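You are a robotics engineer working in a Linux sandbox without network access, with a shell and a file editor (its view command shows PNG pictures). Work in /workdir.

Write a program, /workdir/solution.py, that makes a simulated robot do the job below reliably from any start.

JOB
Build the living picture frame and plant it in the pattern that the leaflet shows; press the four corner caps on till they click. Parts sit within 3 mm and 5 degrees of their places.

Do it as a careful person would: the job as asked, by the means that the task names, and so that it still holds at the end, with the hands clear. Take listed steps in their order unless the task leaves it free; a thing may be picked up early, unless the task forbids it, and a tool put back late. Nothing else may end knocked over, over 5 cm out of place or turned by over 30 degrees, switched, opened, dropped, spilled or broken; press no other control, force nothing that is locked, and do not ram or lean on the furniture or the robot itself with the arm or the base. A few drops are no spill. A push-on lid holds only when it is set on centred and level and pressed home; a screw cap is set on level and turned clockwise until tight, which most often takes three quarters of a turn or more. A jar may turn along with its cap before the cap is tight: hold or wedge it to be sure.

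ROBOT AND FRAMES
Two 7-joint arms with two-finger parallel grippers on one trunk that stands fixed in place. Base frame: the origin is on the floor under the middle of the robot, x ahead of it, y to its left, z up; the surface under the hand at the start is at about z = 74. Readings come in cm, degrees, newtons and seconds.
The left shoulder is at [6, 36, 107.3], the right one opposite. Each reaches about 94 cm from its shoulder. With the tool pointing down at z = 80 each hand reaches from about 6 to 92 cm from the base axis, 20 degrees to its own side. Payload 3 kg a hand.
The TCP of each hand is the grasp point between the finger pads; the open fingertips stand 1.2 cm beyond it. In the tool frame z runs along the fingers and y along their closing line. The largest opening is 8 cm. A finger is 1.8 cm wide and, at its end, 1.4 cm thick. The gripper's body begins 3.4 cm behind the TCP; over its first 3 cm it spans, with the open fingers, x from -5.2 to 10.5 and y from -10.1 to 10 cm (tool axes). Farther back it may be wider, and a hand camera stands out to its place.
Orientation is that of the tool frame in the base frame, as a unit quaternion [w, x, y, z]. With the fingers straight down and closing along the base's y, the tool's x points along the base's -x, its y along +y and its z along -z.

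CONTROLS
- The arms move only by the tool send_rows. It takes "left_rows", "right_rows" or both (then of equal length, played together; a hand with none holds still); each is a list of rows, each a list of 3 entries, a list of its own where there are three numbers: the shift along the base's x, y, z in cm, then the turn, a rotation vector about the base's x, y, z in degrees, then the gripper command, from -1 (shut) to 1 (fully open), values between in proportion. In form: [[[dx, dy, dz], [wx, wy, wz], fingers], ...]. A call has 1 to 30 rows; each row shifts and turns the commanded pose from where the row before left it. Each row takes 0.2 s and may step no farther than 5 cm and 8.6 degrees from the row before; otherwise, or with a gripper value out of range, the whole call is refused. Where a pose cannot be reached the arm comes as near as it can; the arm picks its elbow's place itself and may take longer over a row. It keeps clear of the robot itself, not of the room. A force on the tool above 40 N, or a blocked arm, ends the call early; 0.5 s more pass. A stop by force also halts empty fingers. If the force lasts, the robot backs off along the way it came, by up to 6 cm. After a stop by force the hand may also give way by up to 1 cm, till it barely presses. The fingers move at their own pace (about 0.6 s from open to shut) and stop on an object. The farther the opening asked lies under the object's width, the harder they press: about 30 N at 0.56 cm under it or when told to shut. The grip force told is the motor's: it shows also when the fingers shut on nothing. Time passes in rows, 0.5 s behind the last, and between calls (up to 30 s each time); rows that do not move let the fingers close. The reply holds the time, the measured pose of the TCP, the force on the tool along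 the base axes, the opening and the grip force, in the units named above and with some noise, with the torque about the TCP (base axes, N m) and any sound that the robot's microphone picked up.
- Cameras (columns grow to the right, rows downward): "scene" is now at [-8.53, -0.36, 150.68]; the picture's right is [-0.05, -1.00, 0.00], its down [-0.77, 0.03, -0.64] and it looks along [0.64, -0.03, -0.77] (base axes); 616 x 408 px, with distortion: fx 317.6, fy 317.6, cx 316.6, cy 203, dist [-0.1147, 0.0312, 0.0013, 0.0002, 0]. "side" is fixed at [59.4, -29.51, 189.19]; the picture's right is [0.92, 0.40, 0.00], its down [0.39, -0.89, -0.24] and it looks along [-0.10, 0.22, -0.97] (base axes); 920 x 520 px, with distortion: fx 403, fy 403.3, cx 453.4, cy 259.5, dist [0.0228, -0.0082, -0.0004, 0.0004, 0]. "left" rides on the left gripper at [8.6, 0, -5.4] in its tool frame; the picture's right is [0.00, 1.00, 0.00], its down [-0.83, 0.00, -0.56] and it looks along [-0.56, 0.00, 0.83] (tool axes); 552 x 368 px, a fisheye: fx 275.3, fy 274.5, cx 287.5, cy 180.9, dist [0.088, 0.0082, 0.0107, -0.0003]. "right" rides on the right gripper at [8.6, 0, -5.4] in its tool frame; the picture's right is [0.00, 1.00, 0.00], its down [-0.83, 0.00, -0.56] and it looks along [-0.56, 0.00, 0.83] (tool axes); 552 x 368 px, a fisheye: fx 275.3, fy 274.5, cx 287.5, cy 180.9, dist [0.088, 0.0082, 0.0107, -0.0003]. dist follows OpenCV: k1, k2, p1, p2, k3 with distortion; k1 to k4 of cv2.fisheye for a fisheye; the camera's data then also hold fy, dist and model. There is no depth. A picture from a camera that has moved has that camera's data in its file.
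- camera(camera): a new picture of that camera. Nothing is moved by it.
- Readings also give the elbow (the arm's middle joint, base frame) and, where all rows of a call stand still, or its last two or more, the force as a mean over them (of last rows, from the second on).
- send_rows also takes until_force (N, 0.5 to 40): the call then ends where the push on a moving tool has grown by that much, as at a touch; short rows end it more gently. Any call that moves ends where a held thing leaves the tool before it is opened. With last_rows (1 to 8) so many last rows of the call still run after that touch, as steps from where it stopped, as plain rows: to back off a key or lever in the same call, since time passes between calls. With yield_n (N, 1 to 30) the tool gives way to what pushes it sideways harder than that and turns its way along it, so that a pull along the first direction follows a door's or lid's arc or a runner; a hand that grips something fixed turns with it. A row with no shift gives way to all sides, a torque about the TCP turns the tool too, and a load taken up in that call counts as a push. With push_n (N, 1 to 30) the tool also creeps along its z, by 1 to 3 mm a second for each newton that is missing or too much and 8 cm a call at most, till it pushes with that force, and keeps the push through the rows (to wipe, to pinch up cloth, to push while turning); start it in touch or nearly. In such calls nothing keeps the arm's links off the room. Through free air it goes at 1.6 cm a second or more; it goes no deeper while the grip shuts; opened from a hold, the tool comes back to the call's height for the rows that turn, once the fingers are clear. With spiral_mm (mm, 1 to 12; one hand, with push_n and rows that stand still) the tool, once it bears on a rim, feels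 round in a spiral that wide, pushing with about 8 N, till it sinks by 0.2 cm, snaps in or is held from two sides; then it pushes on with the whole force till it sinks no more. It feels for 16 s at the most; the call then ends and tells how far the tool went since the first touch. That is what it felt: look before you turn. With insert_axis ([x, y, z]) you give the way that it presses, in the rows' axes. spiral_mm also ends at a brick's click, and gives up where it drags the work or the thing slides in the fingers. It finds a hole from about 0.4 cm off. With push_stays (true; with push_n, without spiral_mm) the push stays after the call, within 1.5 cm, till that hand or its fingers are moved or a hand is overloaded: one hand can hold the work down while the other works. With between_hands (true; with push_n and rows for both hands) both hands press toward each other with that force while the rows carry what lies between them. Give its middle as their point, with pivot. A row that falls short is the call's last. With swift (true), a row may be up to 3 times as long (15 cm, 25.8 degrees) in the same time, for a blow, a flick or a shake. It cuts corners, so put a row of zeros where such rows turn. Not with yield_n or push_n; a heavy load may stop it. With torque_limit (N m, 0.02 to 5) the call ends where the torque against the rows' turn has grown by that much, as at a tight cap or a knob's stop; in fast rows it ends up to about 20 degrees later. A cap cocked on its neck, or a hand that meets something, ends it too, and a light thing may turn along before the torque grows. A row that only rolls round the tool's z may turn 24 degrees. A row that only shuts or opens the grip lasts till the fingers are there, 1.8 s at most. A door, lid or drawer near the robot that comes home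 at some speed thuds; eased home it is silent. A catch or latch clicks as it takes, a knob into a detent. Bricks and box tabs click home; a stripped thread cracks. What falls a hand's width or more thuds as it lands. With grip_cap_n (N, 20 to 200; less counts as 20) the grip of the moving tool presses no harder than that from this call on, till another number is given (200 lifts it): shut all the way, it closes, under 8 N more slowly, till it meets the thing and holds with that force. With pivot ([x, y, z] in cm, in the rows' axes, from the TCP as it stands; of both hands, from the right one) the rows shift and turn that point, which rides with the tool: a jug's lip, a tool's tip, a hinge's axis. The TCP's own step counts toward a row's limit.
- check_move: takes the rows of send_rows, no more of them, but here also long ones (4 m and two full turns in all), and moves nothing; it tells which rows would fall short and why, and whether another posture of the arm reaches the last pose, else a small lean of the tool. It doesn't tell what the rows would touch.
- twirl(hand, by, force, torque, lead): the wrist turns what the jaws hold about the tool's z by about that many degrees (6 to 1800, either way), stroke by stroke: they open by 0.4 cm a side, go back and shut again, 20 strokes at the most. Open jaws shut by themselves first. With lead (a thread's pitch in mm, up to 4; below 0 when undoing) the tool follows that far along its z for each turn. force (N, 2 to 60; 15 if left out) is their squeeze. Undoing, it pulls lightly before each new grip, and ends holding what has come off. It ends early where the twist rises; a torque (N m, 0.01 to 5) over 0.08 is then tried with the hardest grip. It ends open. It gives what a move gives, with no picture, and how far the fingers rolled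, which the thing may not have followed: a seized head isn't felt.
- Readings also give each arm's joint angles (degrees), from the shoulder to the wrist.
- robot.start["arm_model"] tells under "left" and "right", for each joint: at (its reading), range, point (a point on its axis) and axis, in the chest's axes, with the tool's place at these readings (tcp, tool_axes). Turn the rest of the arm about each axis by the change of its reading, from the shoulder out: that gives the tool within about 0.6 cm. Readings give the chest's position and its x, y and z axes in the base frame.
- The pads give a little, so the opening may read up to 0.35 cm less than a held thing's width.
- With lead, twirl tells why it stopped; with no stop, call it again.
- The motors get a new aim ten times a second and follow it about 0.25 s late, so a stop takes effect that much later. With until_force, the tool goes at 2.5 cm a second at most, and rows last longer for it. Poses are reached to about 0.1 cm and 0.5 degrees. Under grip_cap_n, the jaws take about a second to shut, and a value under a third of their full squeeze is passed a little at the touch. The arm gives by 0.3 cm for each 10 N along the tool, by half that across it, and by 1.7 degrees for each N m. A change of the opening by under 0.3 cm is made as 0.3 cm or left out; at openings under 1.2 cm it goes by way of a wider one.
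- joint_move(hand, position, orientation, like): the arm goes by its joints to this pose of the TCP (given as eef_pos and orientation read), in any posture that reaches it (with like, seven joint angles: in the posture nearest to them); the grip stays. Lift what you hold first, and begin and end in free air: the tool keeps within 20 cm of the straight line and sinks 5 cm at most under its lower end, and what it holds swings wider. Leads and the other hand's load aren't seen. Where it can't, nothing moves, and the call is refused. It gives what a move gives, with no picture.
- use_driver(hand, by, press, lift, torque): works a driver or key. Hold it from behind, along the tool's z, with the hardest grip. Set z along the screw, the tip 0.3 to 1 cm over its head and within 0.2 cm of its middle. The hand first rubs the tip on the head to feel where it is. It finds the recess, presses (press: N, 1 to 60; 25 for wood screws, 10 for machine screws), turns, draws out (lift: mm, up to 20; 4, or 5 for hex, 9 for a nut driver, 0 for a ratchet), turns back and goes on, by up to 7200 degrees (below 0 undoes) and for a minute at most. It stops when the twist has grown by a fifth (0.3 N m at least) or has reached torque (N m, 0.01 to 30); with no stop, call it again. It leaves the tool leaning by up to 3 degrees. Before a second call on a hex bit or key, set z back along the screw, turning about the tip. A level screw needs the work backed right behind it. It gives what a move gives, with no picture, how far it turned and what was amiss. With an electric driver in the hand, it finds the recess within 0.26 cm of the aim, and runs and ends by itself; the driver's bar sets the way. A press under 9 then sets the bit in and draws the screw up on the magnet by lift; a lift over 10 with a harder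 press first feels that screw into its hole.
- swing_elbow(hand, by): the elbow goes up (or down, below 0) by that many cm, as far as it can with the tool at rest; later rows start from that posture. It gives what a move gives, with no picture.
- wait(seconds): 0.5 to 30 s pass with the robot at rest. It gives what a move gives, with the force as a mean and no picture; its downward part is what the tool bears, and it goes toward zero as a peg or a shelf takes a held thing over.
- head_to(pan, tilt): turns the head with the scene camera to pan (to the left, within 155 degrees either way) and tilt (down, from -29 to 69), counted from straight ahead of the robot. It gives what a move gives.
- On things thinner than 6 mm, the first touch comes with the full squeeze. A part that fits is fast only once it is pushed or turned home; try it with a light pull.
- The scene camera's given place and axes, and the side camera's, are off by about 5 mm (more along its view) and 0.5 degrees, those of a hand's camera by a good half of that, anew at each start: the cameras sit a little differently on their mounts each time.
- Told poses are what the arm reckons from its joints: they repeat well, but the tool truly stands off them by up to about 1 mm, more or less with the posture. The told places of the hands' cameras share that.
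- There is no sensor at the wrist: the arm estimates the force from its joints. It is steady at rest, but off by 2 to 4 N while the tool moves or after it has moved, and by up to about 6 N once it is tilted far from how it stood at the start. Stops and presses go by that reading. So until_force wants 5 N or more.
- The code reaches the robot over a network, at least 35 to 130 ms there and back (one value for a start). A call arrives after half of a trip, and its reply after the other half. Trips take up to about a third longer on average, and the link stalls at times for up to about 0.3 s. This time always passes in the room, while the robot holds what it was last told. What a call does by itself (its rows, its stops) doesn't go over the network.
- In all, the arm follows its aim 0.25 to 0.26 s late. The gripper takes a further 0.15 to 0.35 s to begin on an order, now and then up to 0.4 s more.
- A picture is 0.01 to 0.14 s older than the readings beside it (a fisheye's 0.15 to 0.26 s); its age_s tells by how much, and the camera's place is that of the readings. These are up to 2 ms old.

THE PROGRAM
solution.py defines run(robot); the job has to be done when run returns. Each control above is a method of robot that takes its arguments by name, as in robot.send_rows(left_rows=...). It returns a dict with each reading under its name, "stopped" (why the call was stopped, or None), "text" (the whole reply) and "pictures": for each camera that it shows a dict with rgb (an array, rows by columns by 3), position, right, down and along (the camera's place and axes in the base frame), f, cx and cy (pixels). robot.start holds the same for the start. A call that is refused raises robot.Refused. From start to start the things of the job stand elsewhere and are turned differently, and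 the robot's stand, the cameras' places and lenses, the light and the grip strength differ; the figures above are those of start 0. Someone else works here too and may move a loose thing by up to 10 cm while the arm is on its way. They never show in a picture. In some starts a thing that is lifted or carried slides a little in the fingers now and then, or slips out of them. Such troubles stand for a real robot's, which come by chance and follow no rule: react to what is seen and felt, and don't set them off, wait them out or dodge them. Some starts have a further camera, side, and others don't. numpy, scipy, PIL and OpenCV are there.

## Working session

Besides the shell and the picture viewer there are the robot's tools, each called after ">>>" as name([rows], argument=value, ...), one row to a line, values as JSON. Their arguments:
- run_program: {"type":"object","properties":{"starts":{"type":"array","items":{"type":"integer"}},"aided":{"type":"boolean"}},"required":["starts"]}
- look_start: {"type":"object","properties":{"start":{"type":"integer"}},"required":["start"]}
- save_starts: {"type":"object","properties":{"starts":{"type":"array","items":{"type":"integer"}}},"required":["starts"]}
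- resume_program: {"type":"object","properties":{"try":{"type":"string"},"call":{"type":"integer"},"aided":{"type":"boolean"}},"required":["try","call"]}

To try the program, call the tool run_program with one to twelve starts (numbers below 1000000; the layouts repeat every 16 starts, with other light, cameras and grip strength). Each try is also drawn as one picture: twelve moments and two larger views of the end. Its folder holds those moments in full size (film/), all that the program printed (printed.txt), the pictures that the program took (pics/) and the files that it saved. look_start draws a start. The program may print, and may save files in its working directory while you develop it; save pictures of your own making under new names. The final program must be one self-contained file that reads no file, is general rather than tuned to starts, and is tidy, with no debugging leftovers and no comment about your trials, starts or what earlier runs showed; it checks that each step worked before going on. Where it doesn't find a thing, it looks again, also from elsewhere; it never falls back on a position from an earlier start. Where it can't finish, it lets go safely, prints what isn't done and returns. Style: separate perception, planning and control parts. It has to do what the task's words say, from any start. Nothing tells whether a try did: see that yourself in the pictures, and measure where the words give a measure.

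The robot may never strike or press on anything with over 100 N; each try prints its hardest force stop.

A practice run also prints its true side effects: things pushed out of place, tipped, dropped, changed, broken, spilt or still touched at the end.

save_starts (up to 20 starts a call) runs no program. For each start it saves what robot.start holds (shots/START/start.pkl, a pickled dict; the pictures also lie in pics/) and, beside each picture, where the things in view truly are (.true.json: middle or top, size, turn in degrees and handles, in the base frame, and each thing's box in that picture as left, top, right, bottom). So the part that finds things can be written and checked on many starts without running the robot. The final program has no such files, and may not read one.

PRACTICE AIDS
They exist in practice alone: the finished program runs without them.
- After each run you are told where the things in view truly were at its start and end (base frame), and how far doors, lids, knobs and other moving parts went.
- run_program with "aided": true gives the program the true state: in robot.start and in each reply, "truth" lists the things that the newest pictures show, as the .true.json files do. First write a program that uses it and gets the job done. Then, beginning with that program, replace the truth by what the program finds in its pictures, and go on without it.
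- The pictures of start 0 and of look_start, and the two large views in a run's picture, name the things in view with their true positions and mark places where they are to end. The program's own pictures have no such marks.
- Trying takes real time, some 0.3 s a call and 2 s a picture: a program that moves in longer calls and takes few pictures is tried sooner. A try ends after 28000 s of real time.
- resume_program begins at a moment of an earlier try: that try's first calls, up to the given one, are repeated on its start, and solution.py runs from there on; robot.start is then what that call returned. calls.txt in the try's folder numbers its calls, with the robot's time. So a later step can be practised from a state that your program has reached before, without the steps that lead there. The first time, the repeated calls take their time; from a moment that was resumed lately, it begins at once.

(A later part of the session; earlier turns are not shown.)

```bash
cd /workdir; cat src/70_control.py; sed -n 1,200p src/75_skills.py
```

```text
# ======================================================================
# Control: one arm
# ======================================================================

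STRIDE, SWIVEL = 3.2, 7.5   # the longest shift and turn of a row in free air
TOUCH, FIRM = 8.0, 25.0     # newtons
PRESS_STEP = 0.22
GENTLE_GRIP, FULL_GRIP = 20, 200
USUAL_POSTURE = [10, -5, 0, 135, 0, 55, 10]


class Mishap(Exception):
    """A step did not go as planned. It names the place that is worth a new look, and a part that got lost."""

    def __init__(self, message, place=None, lost=None):
        super().__init__(message)
        self.place, self.lost = place, lost


class Stranger(Mishap):
    """Something that is not on the list of parts lies where the hand is to go."""


def steps_between(poses):
    return np.c_[np.diff(poses[:, :3, 3], axis=0), rotation_vector(poses[1:] @ inverse(poses[:-1]))]


def pace_out(path, stride):
    """The shifts and turns of rows that follow the path, with a soft start and a soft end."""
    steps = steps_between(path)
    effort = np.maximum(np.linalg.norm(steps[:, :3], axis=1) / stride, np.linalg.norm(steps[:, 3:], axis=1) / SWIVEL)
    spent = np.r_[0, np.cumsum(effort + 1e-9)]
    for count in itertools.count(1):
        speeds = np.minimum(0.4 * np.minimum(np.arange(count) + 1, np.arange(count, 0, -1)), 1)
        if speeds.sum() >= spent[-1]:
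            break
    marks = np.interp(np.r_[0, np.cumsum(speeds)] * spent[-1] / speeds.sum(), spent, np.arange(len(path)))
    index = np.minimum(marks.astype(int), len(steps) - 1)
    rest = small_motion(steps[index] * (marks - index)[:, None])
    return steps_between(make_pose(rest[:, :3, :3] @ path[index, :3, :3], path[index, :3, 3] + rest[:, :3, 3]))


def part_way(start, end, share):
    step = inverse(start) @ end
    return start @ small_motion(share * np.r_[step[:3, 3], rotation_vector(step)])


def between_pads(kind, pose):
    """Where closing fingers leave a part that had this pose in the tool's frame: centred and square to them."""
    poses = pose @ kind.twins
    axes = np.concatenate([poses[:, :3, :3], -poses[:, :3, :3]]).transpose(0, 2, 1).reshape(-1, 3)
    pose = turned_in_place(pose, swing(axes[axes[:, 1].argmax()], Y))
    return shift(0, -pose[1, 3], 0) @ pose


class Arm:
    """An arm with its gripper and its camera, and the part that it holds."""

    def __init__(self, robot, name):
        self.robot, self.name = robot, name
        self.reach = Reach(np.add(robot.start["arm_model"][name]["point"][1], robot.start["chest position"]))
        self.eye = Eye()
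        self.bias = np.zeros(3)          # where this arm reckons the board to be, less where the scene has it
        self.load, self.grasp, self.held_width = None, np.eye(4), 0.0
        self.first_view = None           # of a plug that it has taken level
        self.heard = ""
        self.read(robot.start)
        self.opening = self.width

    @property
    def body(self):
        """The hand and its load, in the tool's frame."""
        load = self.load.kind.solid.moved(inverse(self.grasp)) if self.load else Boxes()
        return hand_boxes(max(self.width, self.opening)) + load

    def rise_over(self, goal):
        """How far the held part stands over this pose."""
        return (self.load.pose - goal)[2, 3]

    def read(self, reply):
        attitude = Rotation.from_quat(np.roll(reply[f"{self.name}_orientation"], -1)).as_matrix()
        self.pose = make_pose(attitude, reply[f"{self.name}_eef_pos"])
        self.width, self.force = reply[f"{self.name}_grip_width"], np.array(reply[f"{self.name}_ft_force"])
        self.winding = abs(reply[f"{self.name}_joint angles"][2])
        self.stopped = reply.get("stopped") or ""
        self.heard += " ".join(line for line in reply.get("text", "").splitlines() if "heard" in line)
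        if part := self.load:
            part.pose = self.pose @ inverse(self.grasp)
            if self.width < self.held_width - 0.5 or "left the tool" in self.stopped:
                self.load = None
                raise Mishap(f"the {part.kind.name} slipped out of the fingers", part.place, part)

    def send(self, steps, **options):
        grip = float(np.clip(self.opening / 4 - 1, -1, 1))
        rows = [[step[:3], step[3:], grip] for step in np.asarray(steps, float).tolist()]
        for first in range(0, len(rows), 30):
            self.read(self.robot.send_rows(**{f"{self.name}_rows": rows[first:first + 30]}, **options))
            if self.stopped:
                break

    def follow(self, path, stride=STRIDE):
        self.send(pace_out(path, stride))
        if not self.stopped and distance(self.pose, path[-1]) > 0.4:
            self.send(pace_out(np.array([self.pose, path[-1]]), stride))
        if self.stopped or distance(self.pose, path[-1]) > 1.0:
            self.reach.setbacks.append(path[-1])
            raise Mishap(f"the {self.name} arm did not get through: {self.stopped or 'it fell short'}")

    def go(self, goal, stride=STRIDE):
        self.follow(np.array([self.pose, goal]), stride)

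    def raise_elbow(self):
        with suppress(self.robot.Refused):
            self.read(self.robot.swing_elbow(hand=self.name, by=20))

    def unwind(self, goal):
        """Goes to the goal by the joints, into the arm's usual posture."""
        orientation = np.roll(Rotation.from_matrix(goal[:3, :3]).as_quat(), 1).tolist()
        with suppress(self.robot.Refused):
            self.read(self.robot.joint_move(hand=self.name, position=goal[:3, 3].tolist(), orientation=orientation,
                                            like=USUAL_POSTURE))

    def feel(self, goal, force=TOUCH, stride=0.3):
        """Moves towards the goal until something pushes back this hard; tells whether something did."""
        self.send(pace_out(np.array([self.pose, goal]), stride), until_force=force)
        return bool(self.stopped)

    def feel_for_way(self):
        """Bears down lightly and feels round in a small spiral until what the hand holds sinks in."""
        self.send(np.zeros((4, 6)), push_n=10, spiral_mm=2.5, insert_axis=[0, 0, -1])

    def bear_down(self, force):
        """Presses down until something snaps home or this force is reached, and eases off again."""
        steps, self.stopped = 0, ""
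        while "snap" not in self.heard and not self.stopped and steps < 12 and self.force[2] < force:
            self.send([(0, 0, -PRESS_STEP, 0, 0, 0)])
            steps += 1
        if steps > 1 and not self.stopped:
            self.send([(0, 0, (steps - 1) * PRESS_STEP, 0, 0, 0)])

    def settle(self):
        for _ in range(4):
            before = self.pose
            self.read(self.robot.wait(seconds=0.6))
            if distance(before, self.pose) < 0.05:
                break

    def look(self):
        self.settle()
        picture = self.robot.camera(camera=self.name)["pictures"][self.name]
        return View(picture, self.eye, self.pose[:3, 3], self.width)

    def set_opening(self, opening, **options):
        self.opening = opening
        self.send(np.zeros((1, 6)), **options)

    def take_hold(self, part, grips, stands_level):
        """Shuts the fingers on a part and checks its width."""
        self.set_opening(0.0, grip_cap_n=GENTLE_GRIP if part.kind is PLUG else FULL_GRIP)
        self.settle()
        if not -0.4 - grips.slack < self.width - grips.width < 0.3:
            raise Mishap(f"the fingers did not close on the {part.kind.name}", part.place, part)
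        self.load, self.held_width = part, self.width
        held = inverse(self.pose) @ part.pose
        self.grasp = inverse(held if grips.slack else between_pads(part.kind, held))
        self.first_view = self.look() if part.kind is PLUG and stands_level else None

    def holds_plug_true(self, view):
        """Whether the hand holds a plug that stood level when it was taken and has not moved in the fingers since."""
        return self.first_view is not None and speck_drift(self.load, self.first_view, view) < 2.2

    def let_go(self, opening):
        self.load = None
        self.set_opening(opening)
# ======================================================================
# Control: what the two hands can do
# ======================================================================

NUDGES = np.array([(0, 0, 0), (0, 0, 0), (0.07, 0.07, 0), (-0.07, -0.07, 0)])   # the aims tried for a tight fit
# The last steps down to a slot: their heights, and the share of the arm's error that each takes out.
APPROACH = ((1.5, 1), (1.1, 1), (0.7, 1 / 2), (0.35, 1 / 3))
DIP_AND_SHOVE = ((-0.15, 2.4, 1.6), (-0.15, 1.95, 1.6), (0.2, 1.98, 1.6), (0.2, 1.6, 0))   # shift, height and tip
RETAKES = 3


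class Hands:
    """Moves both arms about the scene: to look, to pick parts up and to put them in."""

    def __init__(self, arms, scene):
        self.arms, self.scene, self.bench = arms, scene, scene.bench

    def other(self, arm):
        return self.arms[arm is self.arms[0]]

    def nearest(self, point):
        return min(self.arms, key=lambda arm: np.linalg.norm(arm.reach.shoulder - point))

    def board_for(self, arm):
        return shift(arm.bias) @ self.bench.board

    def follow_board(self, arm, view, unsure):
        """Corrects the board's pose from a close picture; tells whether the board is still about there."""
        board = self.scene.board_in([view], self.board_for(arm), unsure.grown(0.6))
        if board is not None:
            self.scene.move_board(shift(-arm.bias) @ board)
        return board is not None

    def surroundings(self, arm):
        other = self.other(arm)
        return self.scene.obstacles(arm.load) + self.bench.clutter + other.body.moved(other.pose)

    def route(self, arm, goal):
        return find_route(arm.reach, arm.pose, goal, arm.body, self.surroundings(arm), self.bench.site[0, 3] - 10)

    def travel(self, arm, goal, opening=None):
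        if opening is not None:
            arm.opening = opening
        if (path := self.route(arm, goal)) is None:
            raise Mishap(f"there is no free way for the {arm.name} hand")
        if arm.winding > 22:
            arm.raise_elbow()
        arm.follow(path)

    def unwind(self, arm):
        """If an empty arm has wound its shoulder round, takes its hand into free air and straightens the arm there."""
        if arm.winding > 22:
            arm.raise_elbow()
        if arm.winding > 45 and not arm.load:
            free = shift(52, self.bench.site[1, 3] + 24 * arm.reach.side, self.bench.level + 25) @ POINTING_DOWN
            with suppress(Mishap):
                self.travel(arm, free)
            if arm.winding > 45 and arm.pose[2, 3] > self.bench.level + 17:
                arm.unwind(free)

    def park(self, arm):
        home = shift(50, self.bench.site[1, 3] + 42 * arm.reach.side, self.bench.level + 22) @ POINTING_DOWN
        if distance(arm.pose, home) > 2:
            self.unwind(arm)
            self.travel(arm, home)

    def make_ready(self, arm):
        self.park(self.other(arm))
        self.unwind(arm)

    def look_at(self, arm, target, span, yaw, pitch):
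        """A picture of the target from about this distance and direction, as a list that is empty without one."""
        self.make_ready(arm)
        arm.opening = 8.0
        pose = vantage(arm.reach, target, span, yaw, pitch, self.surroundings(arm))
        if pose is None or (path := self.route(arm, pose)) is None:
            return []
        arm.follow(path)
        return [arm.look()]

    def look_around(self, arm, target, span, start=0):
        """Pictures of the target from four sides."""
        side = arm.reach.side
        directions = ((0, 25), (side * 75, 5), (0, -15), (side * -70, 5))
        return [view for yaw, pitch in directions for view in self.look_at(arm, target, span, yaw + start, pitch)]

    def touch_board(self, arm, board):
        """The height of the board's top, felt with the shut fingers."""
        contact = raised(board @ shift(-3.5, 0, 0) @ POINTING_DOWN, FINGERTIP)
        self.travel(arm, raised(contact, 8), 0.0)
        arm.go(raised(contact, 1.5))
        touched = arm.feel(raised(contact, -1.2), stride=0.2)
        level = arm.pose[2, 3] - FINGERTIP
        arm.go(raised(contact, 8))
        return level if touched and abs(level - board[2, 3]) < 1.0 else None

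    def back_off(self, arm, height=HOVER):
        """Takes the hand up, or back along its fingers if they are open and lean far."""
        tilted = not arm.load and angle_between(arm.pose[:3, 2], -Z) > 35
        arm.go(drawn_back(arm.pose, height) if tilted else raised(arm.pose, height), 1.6)

    # ---------------------------------------------------------------- taking a part

    def pick(self, leg, part, wary=True):
        arm, scene = leg.arm, self.scene
        self.travel(arm, drawn_back(leg.tool_at(part)), leg.opening)
        view, expected = arm.look(), part.pose
        if not scene.track(part, view):
            raise Mishap(f"the {part.kind.name} is no longer where it was", part.place, part)
        if wary and scene.stranger_near(part.place, view):
            raise Stranger(f"something new lies by the {part.kind.name}", part.place)
        tool, part.portrait = leg.tool_at(part), (view, part.pose)
        free = hand_boxes(leg.opening).clearance(scene.obstacles(part), tool[None])[0] > 0
        if not free or distance(expected, part.pose) > 0.5 or part.lean_to(expected) > 12:
            raise Mishap(f"the {part.kind.name} lies otherwise than planned for")
        self.grasp(leg, part)
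        self.lift_out(arm)
        self.lift_clear(arm)

    def grasp(self, leg, part):
        arm, tool = leg.arm, leg.tool_at(part)
        arm.go(drawn_back(tool, HOVER - 0.8))
        if arm.feel(drawn_back(tool, 0.6), stride=0.5) or arm.feel(tool) and distance(arm.pose, tool) > 0.25:
            raise Mishap(f"the fingers met something on their way to the {part.kind.name}", part.place)
        arm.take_hold(part, leg.grips, part.tilt < 3 and self.bench.on_mat(part.place))

    def lift_out(self, arm):
        """Lifts the held part a little. If it is stuck in the frame and takes that along, it is put back and let go."""
        part, start = arm.load, arm.pose
        arm.go(raised(start, 1.8), 0.6)
        in_frame = part.kind.is_slat and self.bench.ground(part.place) == self.bench.level
        if in_frame and not self.follow_board(arm, arm.look(), part.boxes):
            arm.feel(start)
            arm.let_go(release_opening(part.kind, arm.width))
            raise Mishap(f"the {part.kind.name} is stuck in the frame", part.place, part)

    def lift_clear(self, arm):
        high = carrying_pose(arm, arm.pose, self.bench.level)
        if (high - arm.pose)[2, 3] > 0.5:
            arm.go(high, 2.0)

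    def check_load(self, arm):
        """Takes a picture and reads from it how the part sits in the fingers."""
        view, part, before = arm.look(), arm.load, arm.grasp
        self.scene.track_held(part, view, self.scene.blockers(part), arm.holds_plug_true(view))
        arm.grasp = inverse(part.pose) @ view.tool
        if np.linalg.norm(rotation_vector(inverse(before) @ arm.grasp)) > 35:
            raise Mishap(f"the {part.kind.name} has swung round in the fingers")
        return view

    def hand_over(self, first, second, part):
        giver, taker = first.arm, second.arm
        self.travel(giver, first.goal @ giver.grasp)
        self.check_load(giver)
        self.travel(taker, drawn_back(second.tool_at(part)), second.opening)
        if not self.scene.track(part, taker.look(), hand_boxes(giver.width).moved(giver.pose)):
            raise Mishap(f"the {taker.name} hand cannot see the {part.kind.name} that it is to take")
        self.grasp(second, part)
        giver.let_go(first.opening)
        giver.go(drawn_back(giver.pose), 1.6)
        self.park(giver)

    # ---------------------------------------------------------------- putting a part down

    def hover_over(self, arm, goal):
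        """Brings the load over its goal, and sees on the way how it sits in the fingers; gives the last picture."""
        high = carrying_pose(arm, goal @ arm.grasp, self.bench.level)
        if arm.load.kind.is_slat:
            showing = showing_pose(arm, high, self.scene.things(arm.load))
            self.travel(arm, high if self.route(arm, showing) is None else showing)
            self.check_load(arm)
            lowest = arm.load.kind.solid.moved(goal).corners()[..., 2].min()
            high = raised(goal @ arm.grasp, self.bench.level + CARRY_LEVEL - lowest)
        self.travel(arm, high)
        return self.check_load(arm)

    def set_down(self, arm, goal):
        self.hover_over(arm, goal)
        arm.go(raised(goal @ arm.grasp, 2.5), 2.0)
        self.leave(arm, goal)

    def leave(self, arm, goal):
        """Lowers the load until it rests on something, and lets go of it. A slat may hang less low than thought."""
        tool = goal @ arm.grasp
        room = tool[2, 3] - self.bench.ground(goal[:3, 3]) - 2.7 if arm.load.kind.is_slat else 0.0
        if arm.feel(raised(tool, -max(room, 0.4))):
            arm.go(raised(arm.pose, 0.3))
        arm.let_go(release_opening(arm.load.kind, arm.width))
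        self.back_off(arm)

    def lay_down(self, arm):
        """Leaves the load on a free spot that the hand can get to, or else where it is."""
        self.park(self.other(arm))
        for goal in lay_down_goals(self.scene, arm):
            if self.route(arm, carrying_pose(arm, goal @ arm.grasp, self.bench.level)) is not None:
                return self.set_down(arm, goal)
        self.leave(arm, grounded(self.bench, arm.load.kind, arm.load.pose))

    def line_up(self, arm, slot, goal):
        """Brings the held part just over its slot. Takes the goal in the board's frame and gives it in the arm's."""
```

```bash
cd /workdir; sed -n 200,400p src/75_skills.py; cat src/50_scene.py
```

```text
        """Brings the held part just over its slot. Takes the goal in the board's frame and gives it in the arm's."""
        if not self.follow_board(arm, self.hover_over(arm, self.board_for(arm) @ goal), arm.load.boxes):
            raise Mishap("the board is not where it was", self.bench.board[:3, 3])
        entry = slot.kind.entry + (slot.pose - goal)[2, 3]
        goal = self.board_for(arm) @ goal
        for height, gain in APPROACH:
            aim = raised(goal @ arm.grasp, entry + height)
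            if arm.feel(part_way(raised(arm.pose, (aim - arm.pose)[2, 3]), aim, gain), stride=0.5):
                raise Mishap(f"something is in the way of the {slot}", goal[:3, 3])
        return goal

    def put_in(self, arm, slot, goal):
        part, width, slot.tried = arm.load, arm.held_width, True
        seat_it = {LONG_SIDE: self.seat_side, SHORT_SIDE: self.seat_side, CAP: self.seat_cap, PLUG: self.lower_plug,
                   LONG_DIVIDER: self.seat_divider, SHORT_DIVIDER: self.seat_divider}[slot.kind]
        for nudge in NUDGES:
            aim = self.line_up(arm, slot, shift(nudge - PLAY * slot.outwards) @ goal)
            arm.heard = ""
            if seat_it(arm, slot, aim):
                break
            self.lift_out(arm)
            arm.go(raised(arm.pose, max(slot.kind.entry + 1 - arm.rise_over(aim), 0.3)), 0.6)
            self.lift_clear(arm)
        else:
            raise Mishap(f"the {slot} does not go in", aim[:3, 3])
        if slot.kind is CAP and "snap" in arm.heard:
            self.scene.seat(slot, part)
            slot.home = True
        arm.let_go(release_opening(slot.kind, width + 0.05))
        arm.settle()
        self.back_off(arm)
        if not slot.done:
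            view = self.check_seat(arm, slot, part)
            seat = self.board_for(arm) @ make_pose(goal[:3, :3], slot.pose[:3, 3])
            slot.home = slot.kind is PLUG and np.less(landing_error(part, view, seat), LANDING_LIMITS).all()

    def load_as_seen(self, arm):
        view, seen = arm.look(), Part(arm.load.kind, arm.load.pose)
        self.scene.track_held(seen, view, self.scene.blockers(arm.load))
        return seen

    def hangs_level(self, arm):
        """Whether a picture shows the held slat level; one that is caught by one end tips in the fingers."""
        return abs(self.load_as_seen(arm).pose[2, 0]) * 2 * arm.load.kind.half[0] < 0.6

    def lower_into(self, arm, goal, height=-0.5, drift=np.zeros(3)):
        """Lowers the held part to this height over its goal; tells whether it came to bear on a rim before."""
        caught = arm.feel(shift(drift + Z * (height - arm.rise_over(goal))) @ arm.pose)
        return caught and 0.3 < arm.rise_over(goal) < arm.load.kind.entry + 0.3 and "snap" not in arm.heard

    def seat_side(self, arm, slot, goal):
        """Threads a side on its pins and slides it down them. Once it is on, it is not pulled back: it might jam."""
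        kind, outwards = slot.kind, self.bench.board[:3, :3] @ slot.outwards
        if self.lower_into(arm, goal, kind.entry - 0.3 - 0.04 * kind.half[0]) and self.hangs_level(arm):
            arm.feel_for_way()
        depth = kind.entry - arm.rise_over(goal)
        if depth < 0.25 or depth < 1.2 and not self.hangs_level(arm):
            return False
        arm.send([(*(PLAY + 0.06) * outwards, 0, 0, 0)])
        caught = self.lower_into(arm, goal, drift=0.08 * outwards)
        if caught and kind is SHORT_SIDE:
            caught = not self.work_past_laps(arm, goal)
        if caught and self.hangs_level(arm):
            arm.feel_for_way()
        arm.go(raised(arm.pose, 0.15))
        return True

    def work_past_laps(self, arm, goal):
        """For a short side that rests on a long one: dips the caught end in, and with it shoves that side outwards.

        If neither end stands higher, they are tried in turn. Tells whether the side has gone down.
        """
        end = -1
        for _ in range(3):
            seen = self.load_as_seen(arm)
            if seen.tilt < 10 and distance(seen.pose, arm.load.pose) < 1:
                arm.load.pose, arm.grasp = seen.pose, inverse(seen.pose) @ arm.pose
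            end = np.sign(seen.pose[2, 0]) if abs(seen.pose[2, 0]) > 0.03 else -end
            seat = make_pose(goal[:3, :3], raised(arm.load.pose, -arm.rise_over(goal))[:3, 3])
            for along, height, tip in DIP_AND_SHOVE:
                arm.feel(seat @ shift(end * along, 0, height) @ turn(Y, end * tip) @ arm.grasp)
            if not self.lower_into(arm, goal, drift=-0.1 * end * goal[:3, 0]):
                return True
        return False

    def seat_divider(self, arm, slot, goal):
        """Lowers a divider between the sides, and lets it feel its way into the groove or the notch down there."""
        if self.lower_into(arm, goal) and arm.rise_over(goal) < (0.7 if slot.kind is LONG_DIVIDER else 1.9):
            arm.feel_for_way()
        seated = arm.rise_over(goal) < 0.25
        if seated:
            arm.go(raised(arm.pose, 0.15))
        return seated

    def seat_cap(self, arm, slot, goal):
        if self.lower_into(arm, goal):
            arm.feel_for_way()
        on_pin = arm.rise_over(goal) < 0.45 or "snap" in arm.heard
        if on_pin:
            arm.bear_down(FIRM)
        return on_pin

    def lower_plug(self, arm, slot, goal):
        """Lowers a plug into the mouth of its cell. One that is not let go level lands off the middle."""
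        if slot.retakes < RETAKES and not arm.holds_plug_true(arm.look()):
            slot.retakes += 1
            raise Mishap(f"the {slot} may hang askew and has to be taken anew")
        if arm.feel(raised(arm.pose, -arm.rise_over(goal))):
            arm.go(raised(arm.pose, 0.3))
        return arm.rise_over(goal) < 0.7

    def check_seat(self, arm, slot, part):
        """Looks whether a part sits in its slot, from other sides too if there is doubt; gives the first picture."""
        views = [arm.look()]
        self.follow_board(arm, views[0], slot.kind.solid.moved(self.bench.board @ slot.pose))
        board = self.board_for(arm)
        for turned in (None, 60, -60):
            if turned:
                views += self.look_at(arm, raised(board @ slot.pose, 2)[:3, 3], 19, turned, 15)
            if self.scene.examine(slot, part, views, board):
                self.scene.seat(slot, part)
                return views[0]
        raise Mishap(f"the {slot} does not sit in its place", part.place, part)

    def press(self, plan):
        """Sets the shut fingertips on a part and presses it down; tells whether they met it."""
        arm, tool, kind = plan.arm, plan.tool, plan.part.kind
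        self.make_ready(arm)
        self.travel(arm, raised(tool, 4), 0.0)
        arm.heard = ""
        touched = arm.feel(raised(tool, -plan.depth - 0.8))
        if touched and kind.is_slat and (arm.pose - tool)[2, 3] + plan.depth > 0.3:
            arm.feel_for_way()
        if touched and kind is CAP:
            arm.bear_down(FIRM)
        arm.go(raised(tool, HOVER), 1.6)
        return touched

    def shove(self, plan):
        """Sets the shut fingers down behind a part and pushes it along, as far as it goes freely."""
        arm = plan.arm
        self.make_ready(arm)
        self.travel(arm, raised(plan.start, HOVER), 0.0)
        if not arm.feel(plan.start, stride=0.5):
            arm.feel(plan.end, stride=0.5)
            arm.go(shift(0.5 * unit((plan.start - plan.end)[:3, 3])) @ arm.pose, 0.6)
        arm.go(raised(arm.pose, HOVER), 1.6)
# ======================================================================
# Perception: keeping track of the parts
# ======================================================================

PLACE_LIMITS = (0.3, 5.0)   # how far from its slot a part may sit, in cm and degrees
LANDING_LIMITS = (0.24, 5.0)   # the same for a plug, less the error of measuring it in its cell
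PLAY = 0.09   # a side is slid this far outwards on its pins, which leaves room for what goes between the sides


@dataclass(eq=False)
class Slot:
    """A place in the finished picture, in the board's frame, and the part that has been seen to sit there."""
    kind: Kind
    pose: np.ndarray
    plant: str = ""
    part: Part = None
    tried: bool = False
    fixes: int = 0
    retakes: int = 0
    home: bool = False      # a cap has clicked, a plug has landed in the middle of its cell

    @property
    def done(self):
        return self.part is not None and (self.home or self.kind.is_slat)

    def takes(self, part):
        return part.kind is self.kind and part.plant == self.plant

    @property
    def outwards(self):
        """For a side, the direction away from the board's middle; nothing for other parts."""
        return unit(self.pose[:3, 3] * (1, 1, 0)) * (self.kind in (LONG_SIDE, SHORT_SIDE))

    @property
    def catches(self):
        """The heights over the seat at which the part might have stuck."""
        return (1.2, 2.2) if self.kind is PLUG else (0.0, 0.4, 0.9)

    @property
    def proof(self):
        """The least agreement and the least filling at which pictures are taken to show the part in this place."""
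        return (0.72, 0.3) if self.kind.is_slat else (0.6, 0.6) if self.kind is PLUG else (0.5, 0.3)

    def misfit(self, board, pose):
        """How far a pose lies from this place, and by what angle it is turned."""
        offset = inverse(board @ self.pose) @ pose
        angles = np.linalg.norm(rotation_vector(offset @ self.kind.twins), axis=1)
        return np.linalg.norm(offset[:3, 3]), angle_between(offset[:3, 2], Z) if self.kind is CAP else angles.min()

    def holds(self, board, pose):
        """Whether a part at this pose sits here. A plug that is down in its cell has no room to sit otherwise."""
        return bool(np.less(self.misfit(board, pose), (0.8, 15) if self.kind is PLUG else PLACE_LIMITS).all())

    def __str__(self):
        return f"{self.plant} {self.kind.name} at x {self.pose[0, 3]:.1f}, y {self.pose[1, 3]:.1f} of the board".strip()


def leaflet_steps(pattern):
    """The slots, step by step in the leaflet's order."""
    across = turn(Z, 90)
    return [
        [Slot(LONG_SIDE, shift(side * (PIN_X + PLAY), 0, LONG_SIDE.half[2]) @ across) for side in (1, -1)],
        [Slot(SHORT_SIDE, shift(0, side * (PIN_Y + PLAY), SHORT_SIDE.half[2])) for side in (1, -1)],
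        [Slot(CAP, shift(x, y, FRAME_HEIGHT + CAP.half[2])) for x, y in PINS],
        [Slot(LONG_DIVIDER, shift(0, 0, LONG_DIVIDER.half[2] - GROOVE_DEPTH) @ across)],
        [Slot(SHORT_DIVIDER, shift(0, y, SHORT_DIVIDER.half[2])) for y in (0, CELL_PITCH, -CELL_PITCH)],
        [Slot(PLUG, shift(x, y, PLUG.half[2]), plant) for (x, y), plant in zip(CELLS, pattern)],
    ]


class Scene:
    """The bench, the parts that have been found on it and the slots that they have been put into."""

    def __init__(self, bench):
        self.bench = bench
        self.parts, self.pattern, self.steps, self.slots = [], [], [], []
        self.letdowns = []      # poses at which a part was thought to lie, and could not be taken

    def adopt(self, pattern):
        self.pattern, self.steps = pattern, leaflet_steps(pattern)
        self.slots = [slot for step in self.steps for slot in step]

    @property
    def loose(self):
        return [part for part in self.parts if all(slot.part is not part for slot in self.slots)]

    @property
    def open_slots(self):
        """What is left to do in the first step that is not finished."""
        return next((slots for step in self.steps if (slots := [slot for slot in step if not slot.done])), [])

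    def missing(self, kind):
        return kind.count - sum(part.kind is kind for part in self.parts)

    @property
    def missing_plants(self):
        return list((Counter(self.pattern) - Counter(part.plant for part in self.parts)).elements())

    def seat(self, slot, part):
        slot.part, part.pose = part, self.bench.board @ slot.pose
        if part not in self.parts:
            self.parts.append(part)

    def move_board(self, board):
        self.bench.board = board
        for slot in self.slots:
            if slot.part:
                self.seat(slot, slot.part)

    def forget(self, part):
        self.parts = [other for other in self.parts if other is not part]
        for slot in self.slots:
            if slot.part is part:
                slot.part = None

    def blockers(self, without=None):
        """What may hide a part from a camera."""
        pins = BOARD.crown.moved(self.bench.board)
        return boxes_of(part for part in self.parts if part is not without) + self.bench.screen + pins

    def things(self, without=None):
        """All that a camera may see in place of the bare mat."""
        return self.blockers(without) + BOARD.body.moved(self.bench.board) + self.bench.stands

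    def obstacles(self, without=None):
        """What the hand must keep clear of. It may brush the leaves of loose plugs, or of all for a toppled part."""
        brushed = self.parts if without and without.tilt > 30 else self.loose
        return self.bench.solids + Boxes.union(
            (part.kind.body + part.kind.crown.grown(-0.35 * (part in brushed))).moved(part.pose)
            for part in self.parts if part is not without)

    def search(self, views, low, high):
        """Brings the list of parts up to date between two corners."""
        for part in self.loose:
            if (part.place[:2] > low + 3).all() and (part.place[:2] < high - 3).all():
                self.confirm(part, views)
        self.review_slots(views)
        hull, random = Hull(self.bench, views, low, high), np.random.default_rng(len(views))
        for plant in self.missing_plants if any(slot.done for slot in self.slots) else ():
            if part := find_caught_plug(hull, plant, self.parts, random):
                self.parts.append(part)
        for least, kind in itertools.product((SURE, FOUND), sorted(KINDS, key=lambda kind: -kind.half[0])):
            while self.missing(kind) and (part := find_part(hull, kind, self.parts, least, random, self.letdowns)):
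                self.parts.append(part)
        self.name_plugs(views)
        for slot, part in itertools.product(self.open_slots, self.loose):
            if not slot.part and slot.takes(part) and slot.holds(self.bench.board, part.pose):
                self.seat(slot, part)

    def confirm(self, part, views):
        """Drops a part that the views should show well but do not bear out."""
        blockers = self.blockers(part)
        near = [view for view in best_views(part.kind, part.pose, views, blockers)
                if distance(view.pose, part.pose) < 45]
        if len(near) > 1 and sum(Trace(part.kind, part.pose, view, blockers).outline.sum() for view in near) > 30:
            score, pose = refine(self.bench, part.kind, part.pose, near, blockers)
            if score < SURE and agreement(part.kind, pose, near, blockers) < 0.8:
                self.forget(part)
            elif small_size(inverse(part.pose) @ pose) > 0.3:
                part.pose = pose

    def review_slots(self, views):
        """Looks whether a slat that nothing locks yet is still in its slot, and whether a missing part sits in one."""
        slots, board = self.open_slots, self.bench.board
        unlocked = [slot for slot in self.slots if slot.done and slot.kind.is_slat
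                    and any(slot.kind.materials == other.kind.materials for other in slots)]
        for slot in unlocked + [slot for slot in slots if slot.tried and not slot.part]:
            part = slot.part or Part(slot.kind, board @ slot.pose, slot.plant)
            wanted = slot.part or sum(other.takes(part) for other in self.slots) > sum(map(slot.takes, self.parts))
            near = [view for view in views if distance(view.pose, part.pose) < 38 and view.shows(part.place[None])[0]]
            if wanted and len(near) > (2 if slot.part else 0):
                self.forget(part)
                if self.examine(slot, part, near, board):
                    self.seat(slot, part)

    def name_plugs(self, views):
        if new := [part for part in self.parts if part.kind is PLUG and not part.plant]:
            colours = [leaf_colour(plug, views, self.blockers(plug)) for plug in new]
            for plug, plant in zip(new, name_plants(colours, self.missing_plants)):
                plug.plant = plant
                if not plant:
                    self.forget(plug)

    def track(self, part, view, cover=Boxes()):
        """Corrects a part's pose from a close picture; tells whether the part is still there."""
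        kind, blockers = part.kind, (self.blockers(part) + cover).near(part.place, 20)
        flat = levelled(self.bench, kind, part.pose)
        resting = flat is not None and np.allclose(flat[2], part.pose[2], atol=0.06)
        spread = RESTING if resting else (0.6, 0.6, 0.15, *np.full(2, 14 / kind.half[0]), 6)
        fits = [fit_pose(kind, part.pose, [view], spread, (), (4, 3, 2), blockers)]
        fits += [fit_pose(kind, part.pose @ shift(along, 0, 0), [view], spread, (14, 8, 5), (4, 3, 2), blockers)
                 for along in ((0, -0.6, 0.6) if kind.is_slat else (0,))]
        if kind is CAP and len(Trace(kind, part.pose, view, blockers).points) > 25:
            fits += [fit_pose(kind, guess, [view], RESTING, (8, 5), (4, 3, 2), blockers)
                     for guess in look_alikes(self.bench, kind, fits[-1]) if part.lean_to(guess) > 25]
        scores = [agreement(kind, pose, [view], blockers) - 0.08 * distance(pose, part.pose)
                  - 0.03 * (part.lean_to(pose) > 25) for pose in fits]
        if max(scores) < THERE:
            return False
        part.pose = right_way_round(kind, fits[np.argmax(scores)], [view], blockers)
        return True

    def stranger_near(self, point, view):
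        """Whether the picture shows something on the mat round this point that no known part accounts for."""
        grid = plane_grid(shift(*point[:2], self.bench.ground(point)), 7.5, 7.5, 0.25)
        pixels = view.project(grid)
        known = view.silhouette(self.things().grown(0.7).near(point, 25))
        strange = view.material("red", "pale", "soil", "brass") * (view.unobstructed & ~known)
        patch = np.uint8(view.frames(pixels) & self.bench.on_mat(grid) & (sample(strange, pixels) > 0.6))
        return bool(cv2.erode(patch, np.ones((5, 5))).any())

    @property
    def assembly(self):
        """The board with the slats that sit on it, as one model."""
        slats = [(slot.kind, slot.pose) for slot in self.slots if slot.part and slot.kind.is_slat]
        edges = [kind.edges @ pose[:3, :3].T + np.outer((1, 0, 0, 0), pose[:3, 3]) for kind, pose in slats]
        body = BOARD.body + Boxes.union(kind.body.moved(pose) for kind, pose in slats)
        materials = ("pale", "red") if slats else ("pale",)
        return Kind("frame", materials, 1, np.concatenate([BOARD.edges, *edges]), body, (), 0.0, crown=BOARD.crown)

    def board_in(self, views, board, unsure=Boxes()):
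        """The board's pose as close pictures have it, leaving an unsure region out; None if it is not about there."""
        model = self.assembly
        others = [part for part in self.parts if part in self.loose or not part.kind.is_slat]
        blockers = boxes_of(others).grown(0.25) + unsure
        fits = [fit_pose(model, board, views, (0.06, 0.06, 0.01, 0.02, 0.02, 0.12), (), (4, 3, 2), blockers),
                fit_pose(model, board, views, (0.4, 0.4, 0.01, 0.02, 0.02, 1.5), (), (9, 6, 4, 3, 2), blockers)]
        scores = np.array([agreement(model, pose, views, blockers) for pose in fits])
        return fits[np.argmax(scores + (0.1, 0))] if scores.max() > THERE else None

    def board_among(self, views, board):
        """The board's pose in pictures from several sides, wherever it has got to; or None."""
        model, level = self.assembly, board[2, 3]
        blockers = boxes_of(self.loose).grown(0.25)
        guesses = [board] + [raised(pose, level - pose[2, 3]) for pose in map(spot_board, views) if pose is not None]
        fits = [fit_pose(model, guess, views, (2, 2, 0.01, 0.02, 0.02, 6), borders, (6, 4, 3, 2), blockers)
                for guess in guesses for borders in ((), (24, 14, 8))]
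        best = max(fits, key=lambda pose: agreement(model, pose, views, blockers) - 0.01 * distance(pose, board))
        return self.board_in(views, best) if filling(model, best, views, blockers) > 0.4 else None

    def track_held(self, part, view, blockers, unturned=False):
        """Corrects the pose of a held part where the picture shows that it has moved between the pads.

        Mostly it stays as it is; else it rocks, or sinks and tips under its weight. A slide takes the most evidence.
        A slat that none of this accounts for is taken to hang down by its very end.
        """
        kind, blockers = part.kind, blockers.grown(-0.05).near(part.place, 15)
        pads = view.tool @ shift(0, 0, 0.3) @ turn(Y, np.degrees(np.arctan2(-view.tool[2, 0], -view.tool[2, 2])))
        in_pads, square, give = inverse(pads) @ part.pose, max(0.4, 1 / kind.half[0]), 0.4 if kind is CAP else 1.0
        roll, snug = max(square, kind.taper), (0.1 * give, 0.03, 0.07 * give)
        guesses = [(np.zeros(6), (*snug, square, max(square, 1), square), 0.1)]
        guesses += [((0, 0, 0, a * roll, b * roll, 0), (*snug, roll, roll, square), 0.065)
                    for a, b in ((0, 0), (1, 0), (-1, 0), (0, 1), (0, -1)) if kind.taper]
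        guesses += [((0, 0, sink * give, 0, 0, 0), (0.04, 0.03, 0.3, roll, 4, square), 0.06)
                    for sink in (0.3, 0.7, 1.1, 1.5)]
        guesses += [((slide * give, 0, sink * give, 0, tip, 0), (0.3 * give, 0.03, 0.4, roll, 5, square), 0.0)
                    for slide, tip in ((0.6, 0), (-0.6, 0), (0, 8), (0, -8), (0, 18), (0, -18)) for sink in (0.1, 0.8)]
        fits = []
        for motion, spread, credit in [(np.zeros(6), (*snug, 0.01, 0.01, square), 0.1)] if unturned else guesses:
            borders, edges = ((14, 7), (6, 3, 2)) if motion[2] else ((), (5, 3, 2))
            pose = fit_pose(kind, pads @ small_motion(motion) @ in_pads, [view], spread, borders, edges, blockers, pads)
            moved = inverse(pads) @ pose @ inverse(in_pads)
            doubt = 0.02 * small_size(moved) + np.minimum(0.25 * np.abs([moved[0, 3], min(moved[2, 3], 0)]), 0.1).sum()
            fits.append((agreement(kind, pose, [view], blockers) + credit - doubt, pose))
        score, pose = max(fits, key=lambda fit: fit[0])
        if score > (0.68 if kind.is_slat else 0.5):
            part.pose = pose
        elif kind.is_slat:
            side, along = np.copysign(1, in_pads[0, 3]), in_pads[:3, 0]
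            down = unit(Z + 0.15 * side * X)
            upended = swing(along * np.copysign(1, along[0] * side), down) @ in_pads
            part.pose = pads @ make_pose(upended[:3, :3], down * kind.half[0])

    def examine(self, slot, part, views, board):
        """Whether the pictures show the part sitting in the slot; its pose is set to their best fit."""
        kind, blockers = slot.kind, self.blockers(part).grown(-0.05) + BOARD.body.grown(-0.05).moved(board)
        seat = board @ slot.pose
        spread = (0.3, 0.3, 0.3, *np.full(3, max(1.5, 8 / kind.half[0])))
        guesses = [(0.0, (0.12, 0.12, 0.03, 0.5, 0.5, 2), 0.12)] + [(rise, spread, 0.0) for rise in slot.catches]
        fits = [fit_pose(kind, raised(seat, rise), views, spread, (), (5, 3, 2), blockers)
                for rise, spread, _ in guesses]
        scores = [agreement(kind, pose, views, blockers) + guess[2] for pose, guess in zip(fits, guesses)]
        part.pose = fits[np.argmax(scores)]
        plant = name_plants([leaf_colour(Part(PLUG, seat), views, Boxes())], PLANTS)[0] if kind is PLUG else ""
        shown = [measure(kind, part.pose, views, blockers) for measure in (agreement, filling)]
        planted = plant == slot.plant and baldness(kind, seat, views, blockers) < 0.34
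        return np.greater(shown, slot.proof).all() and planted and slot.holds(board, part.pose)
```

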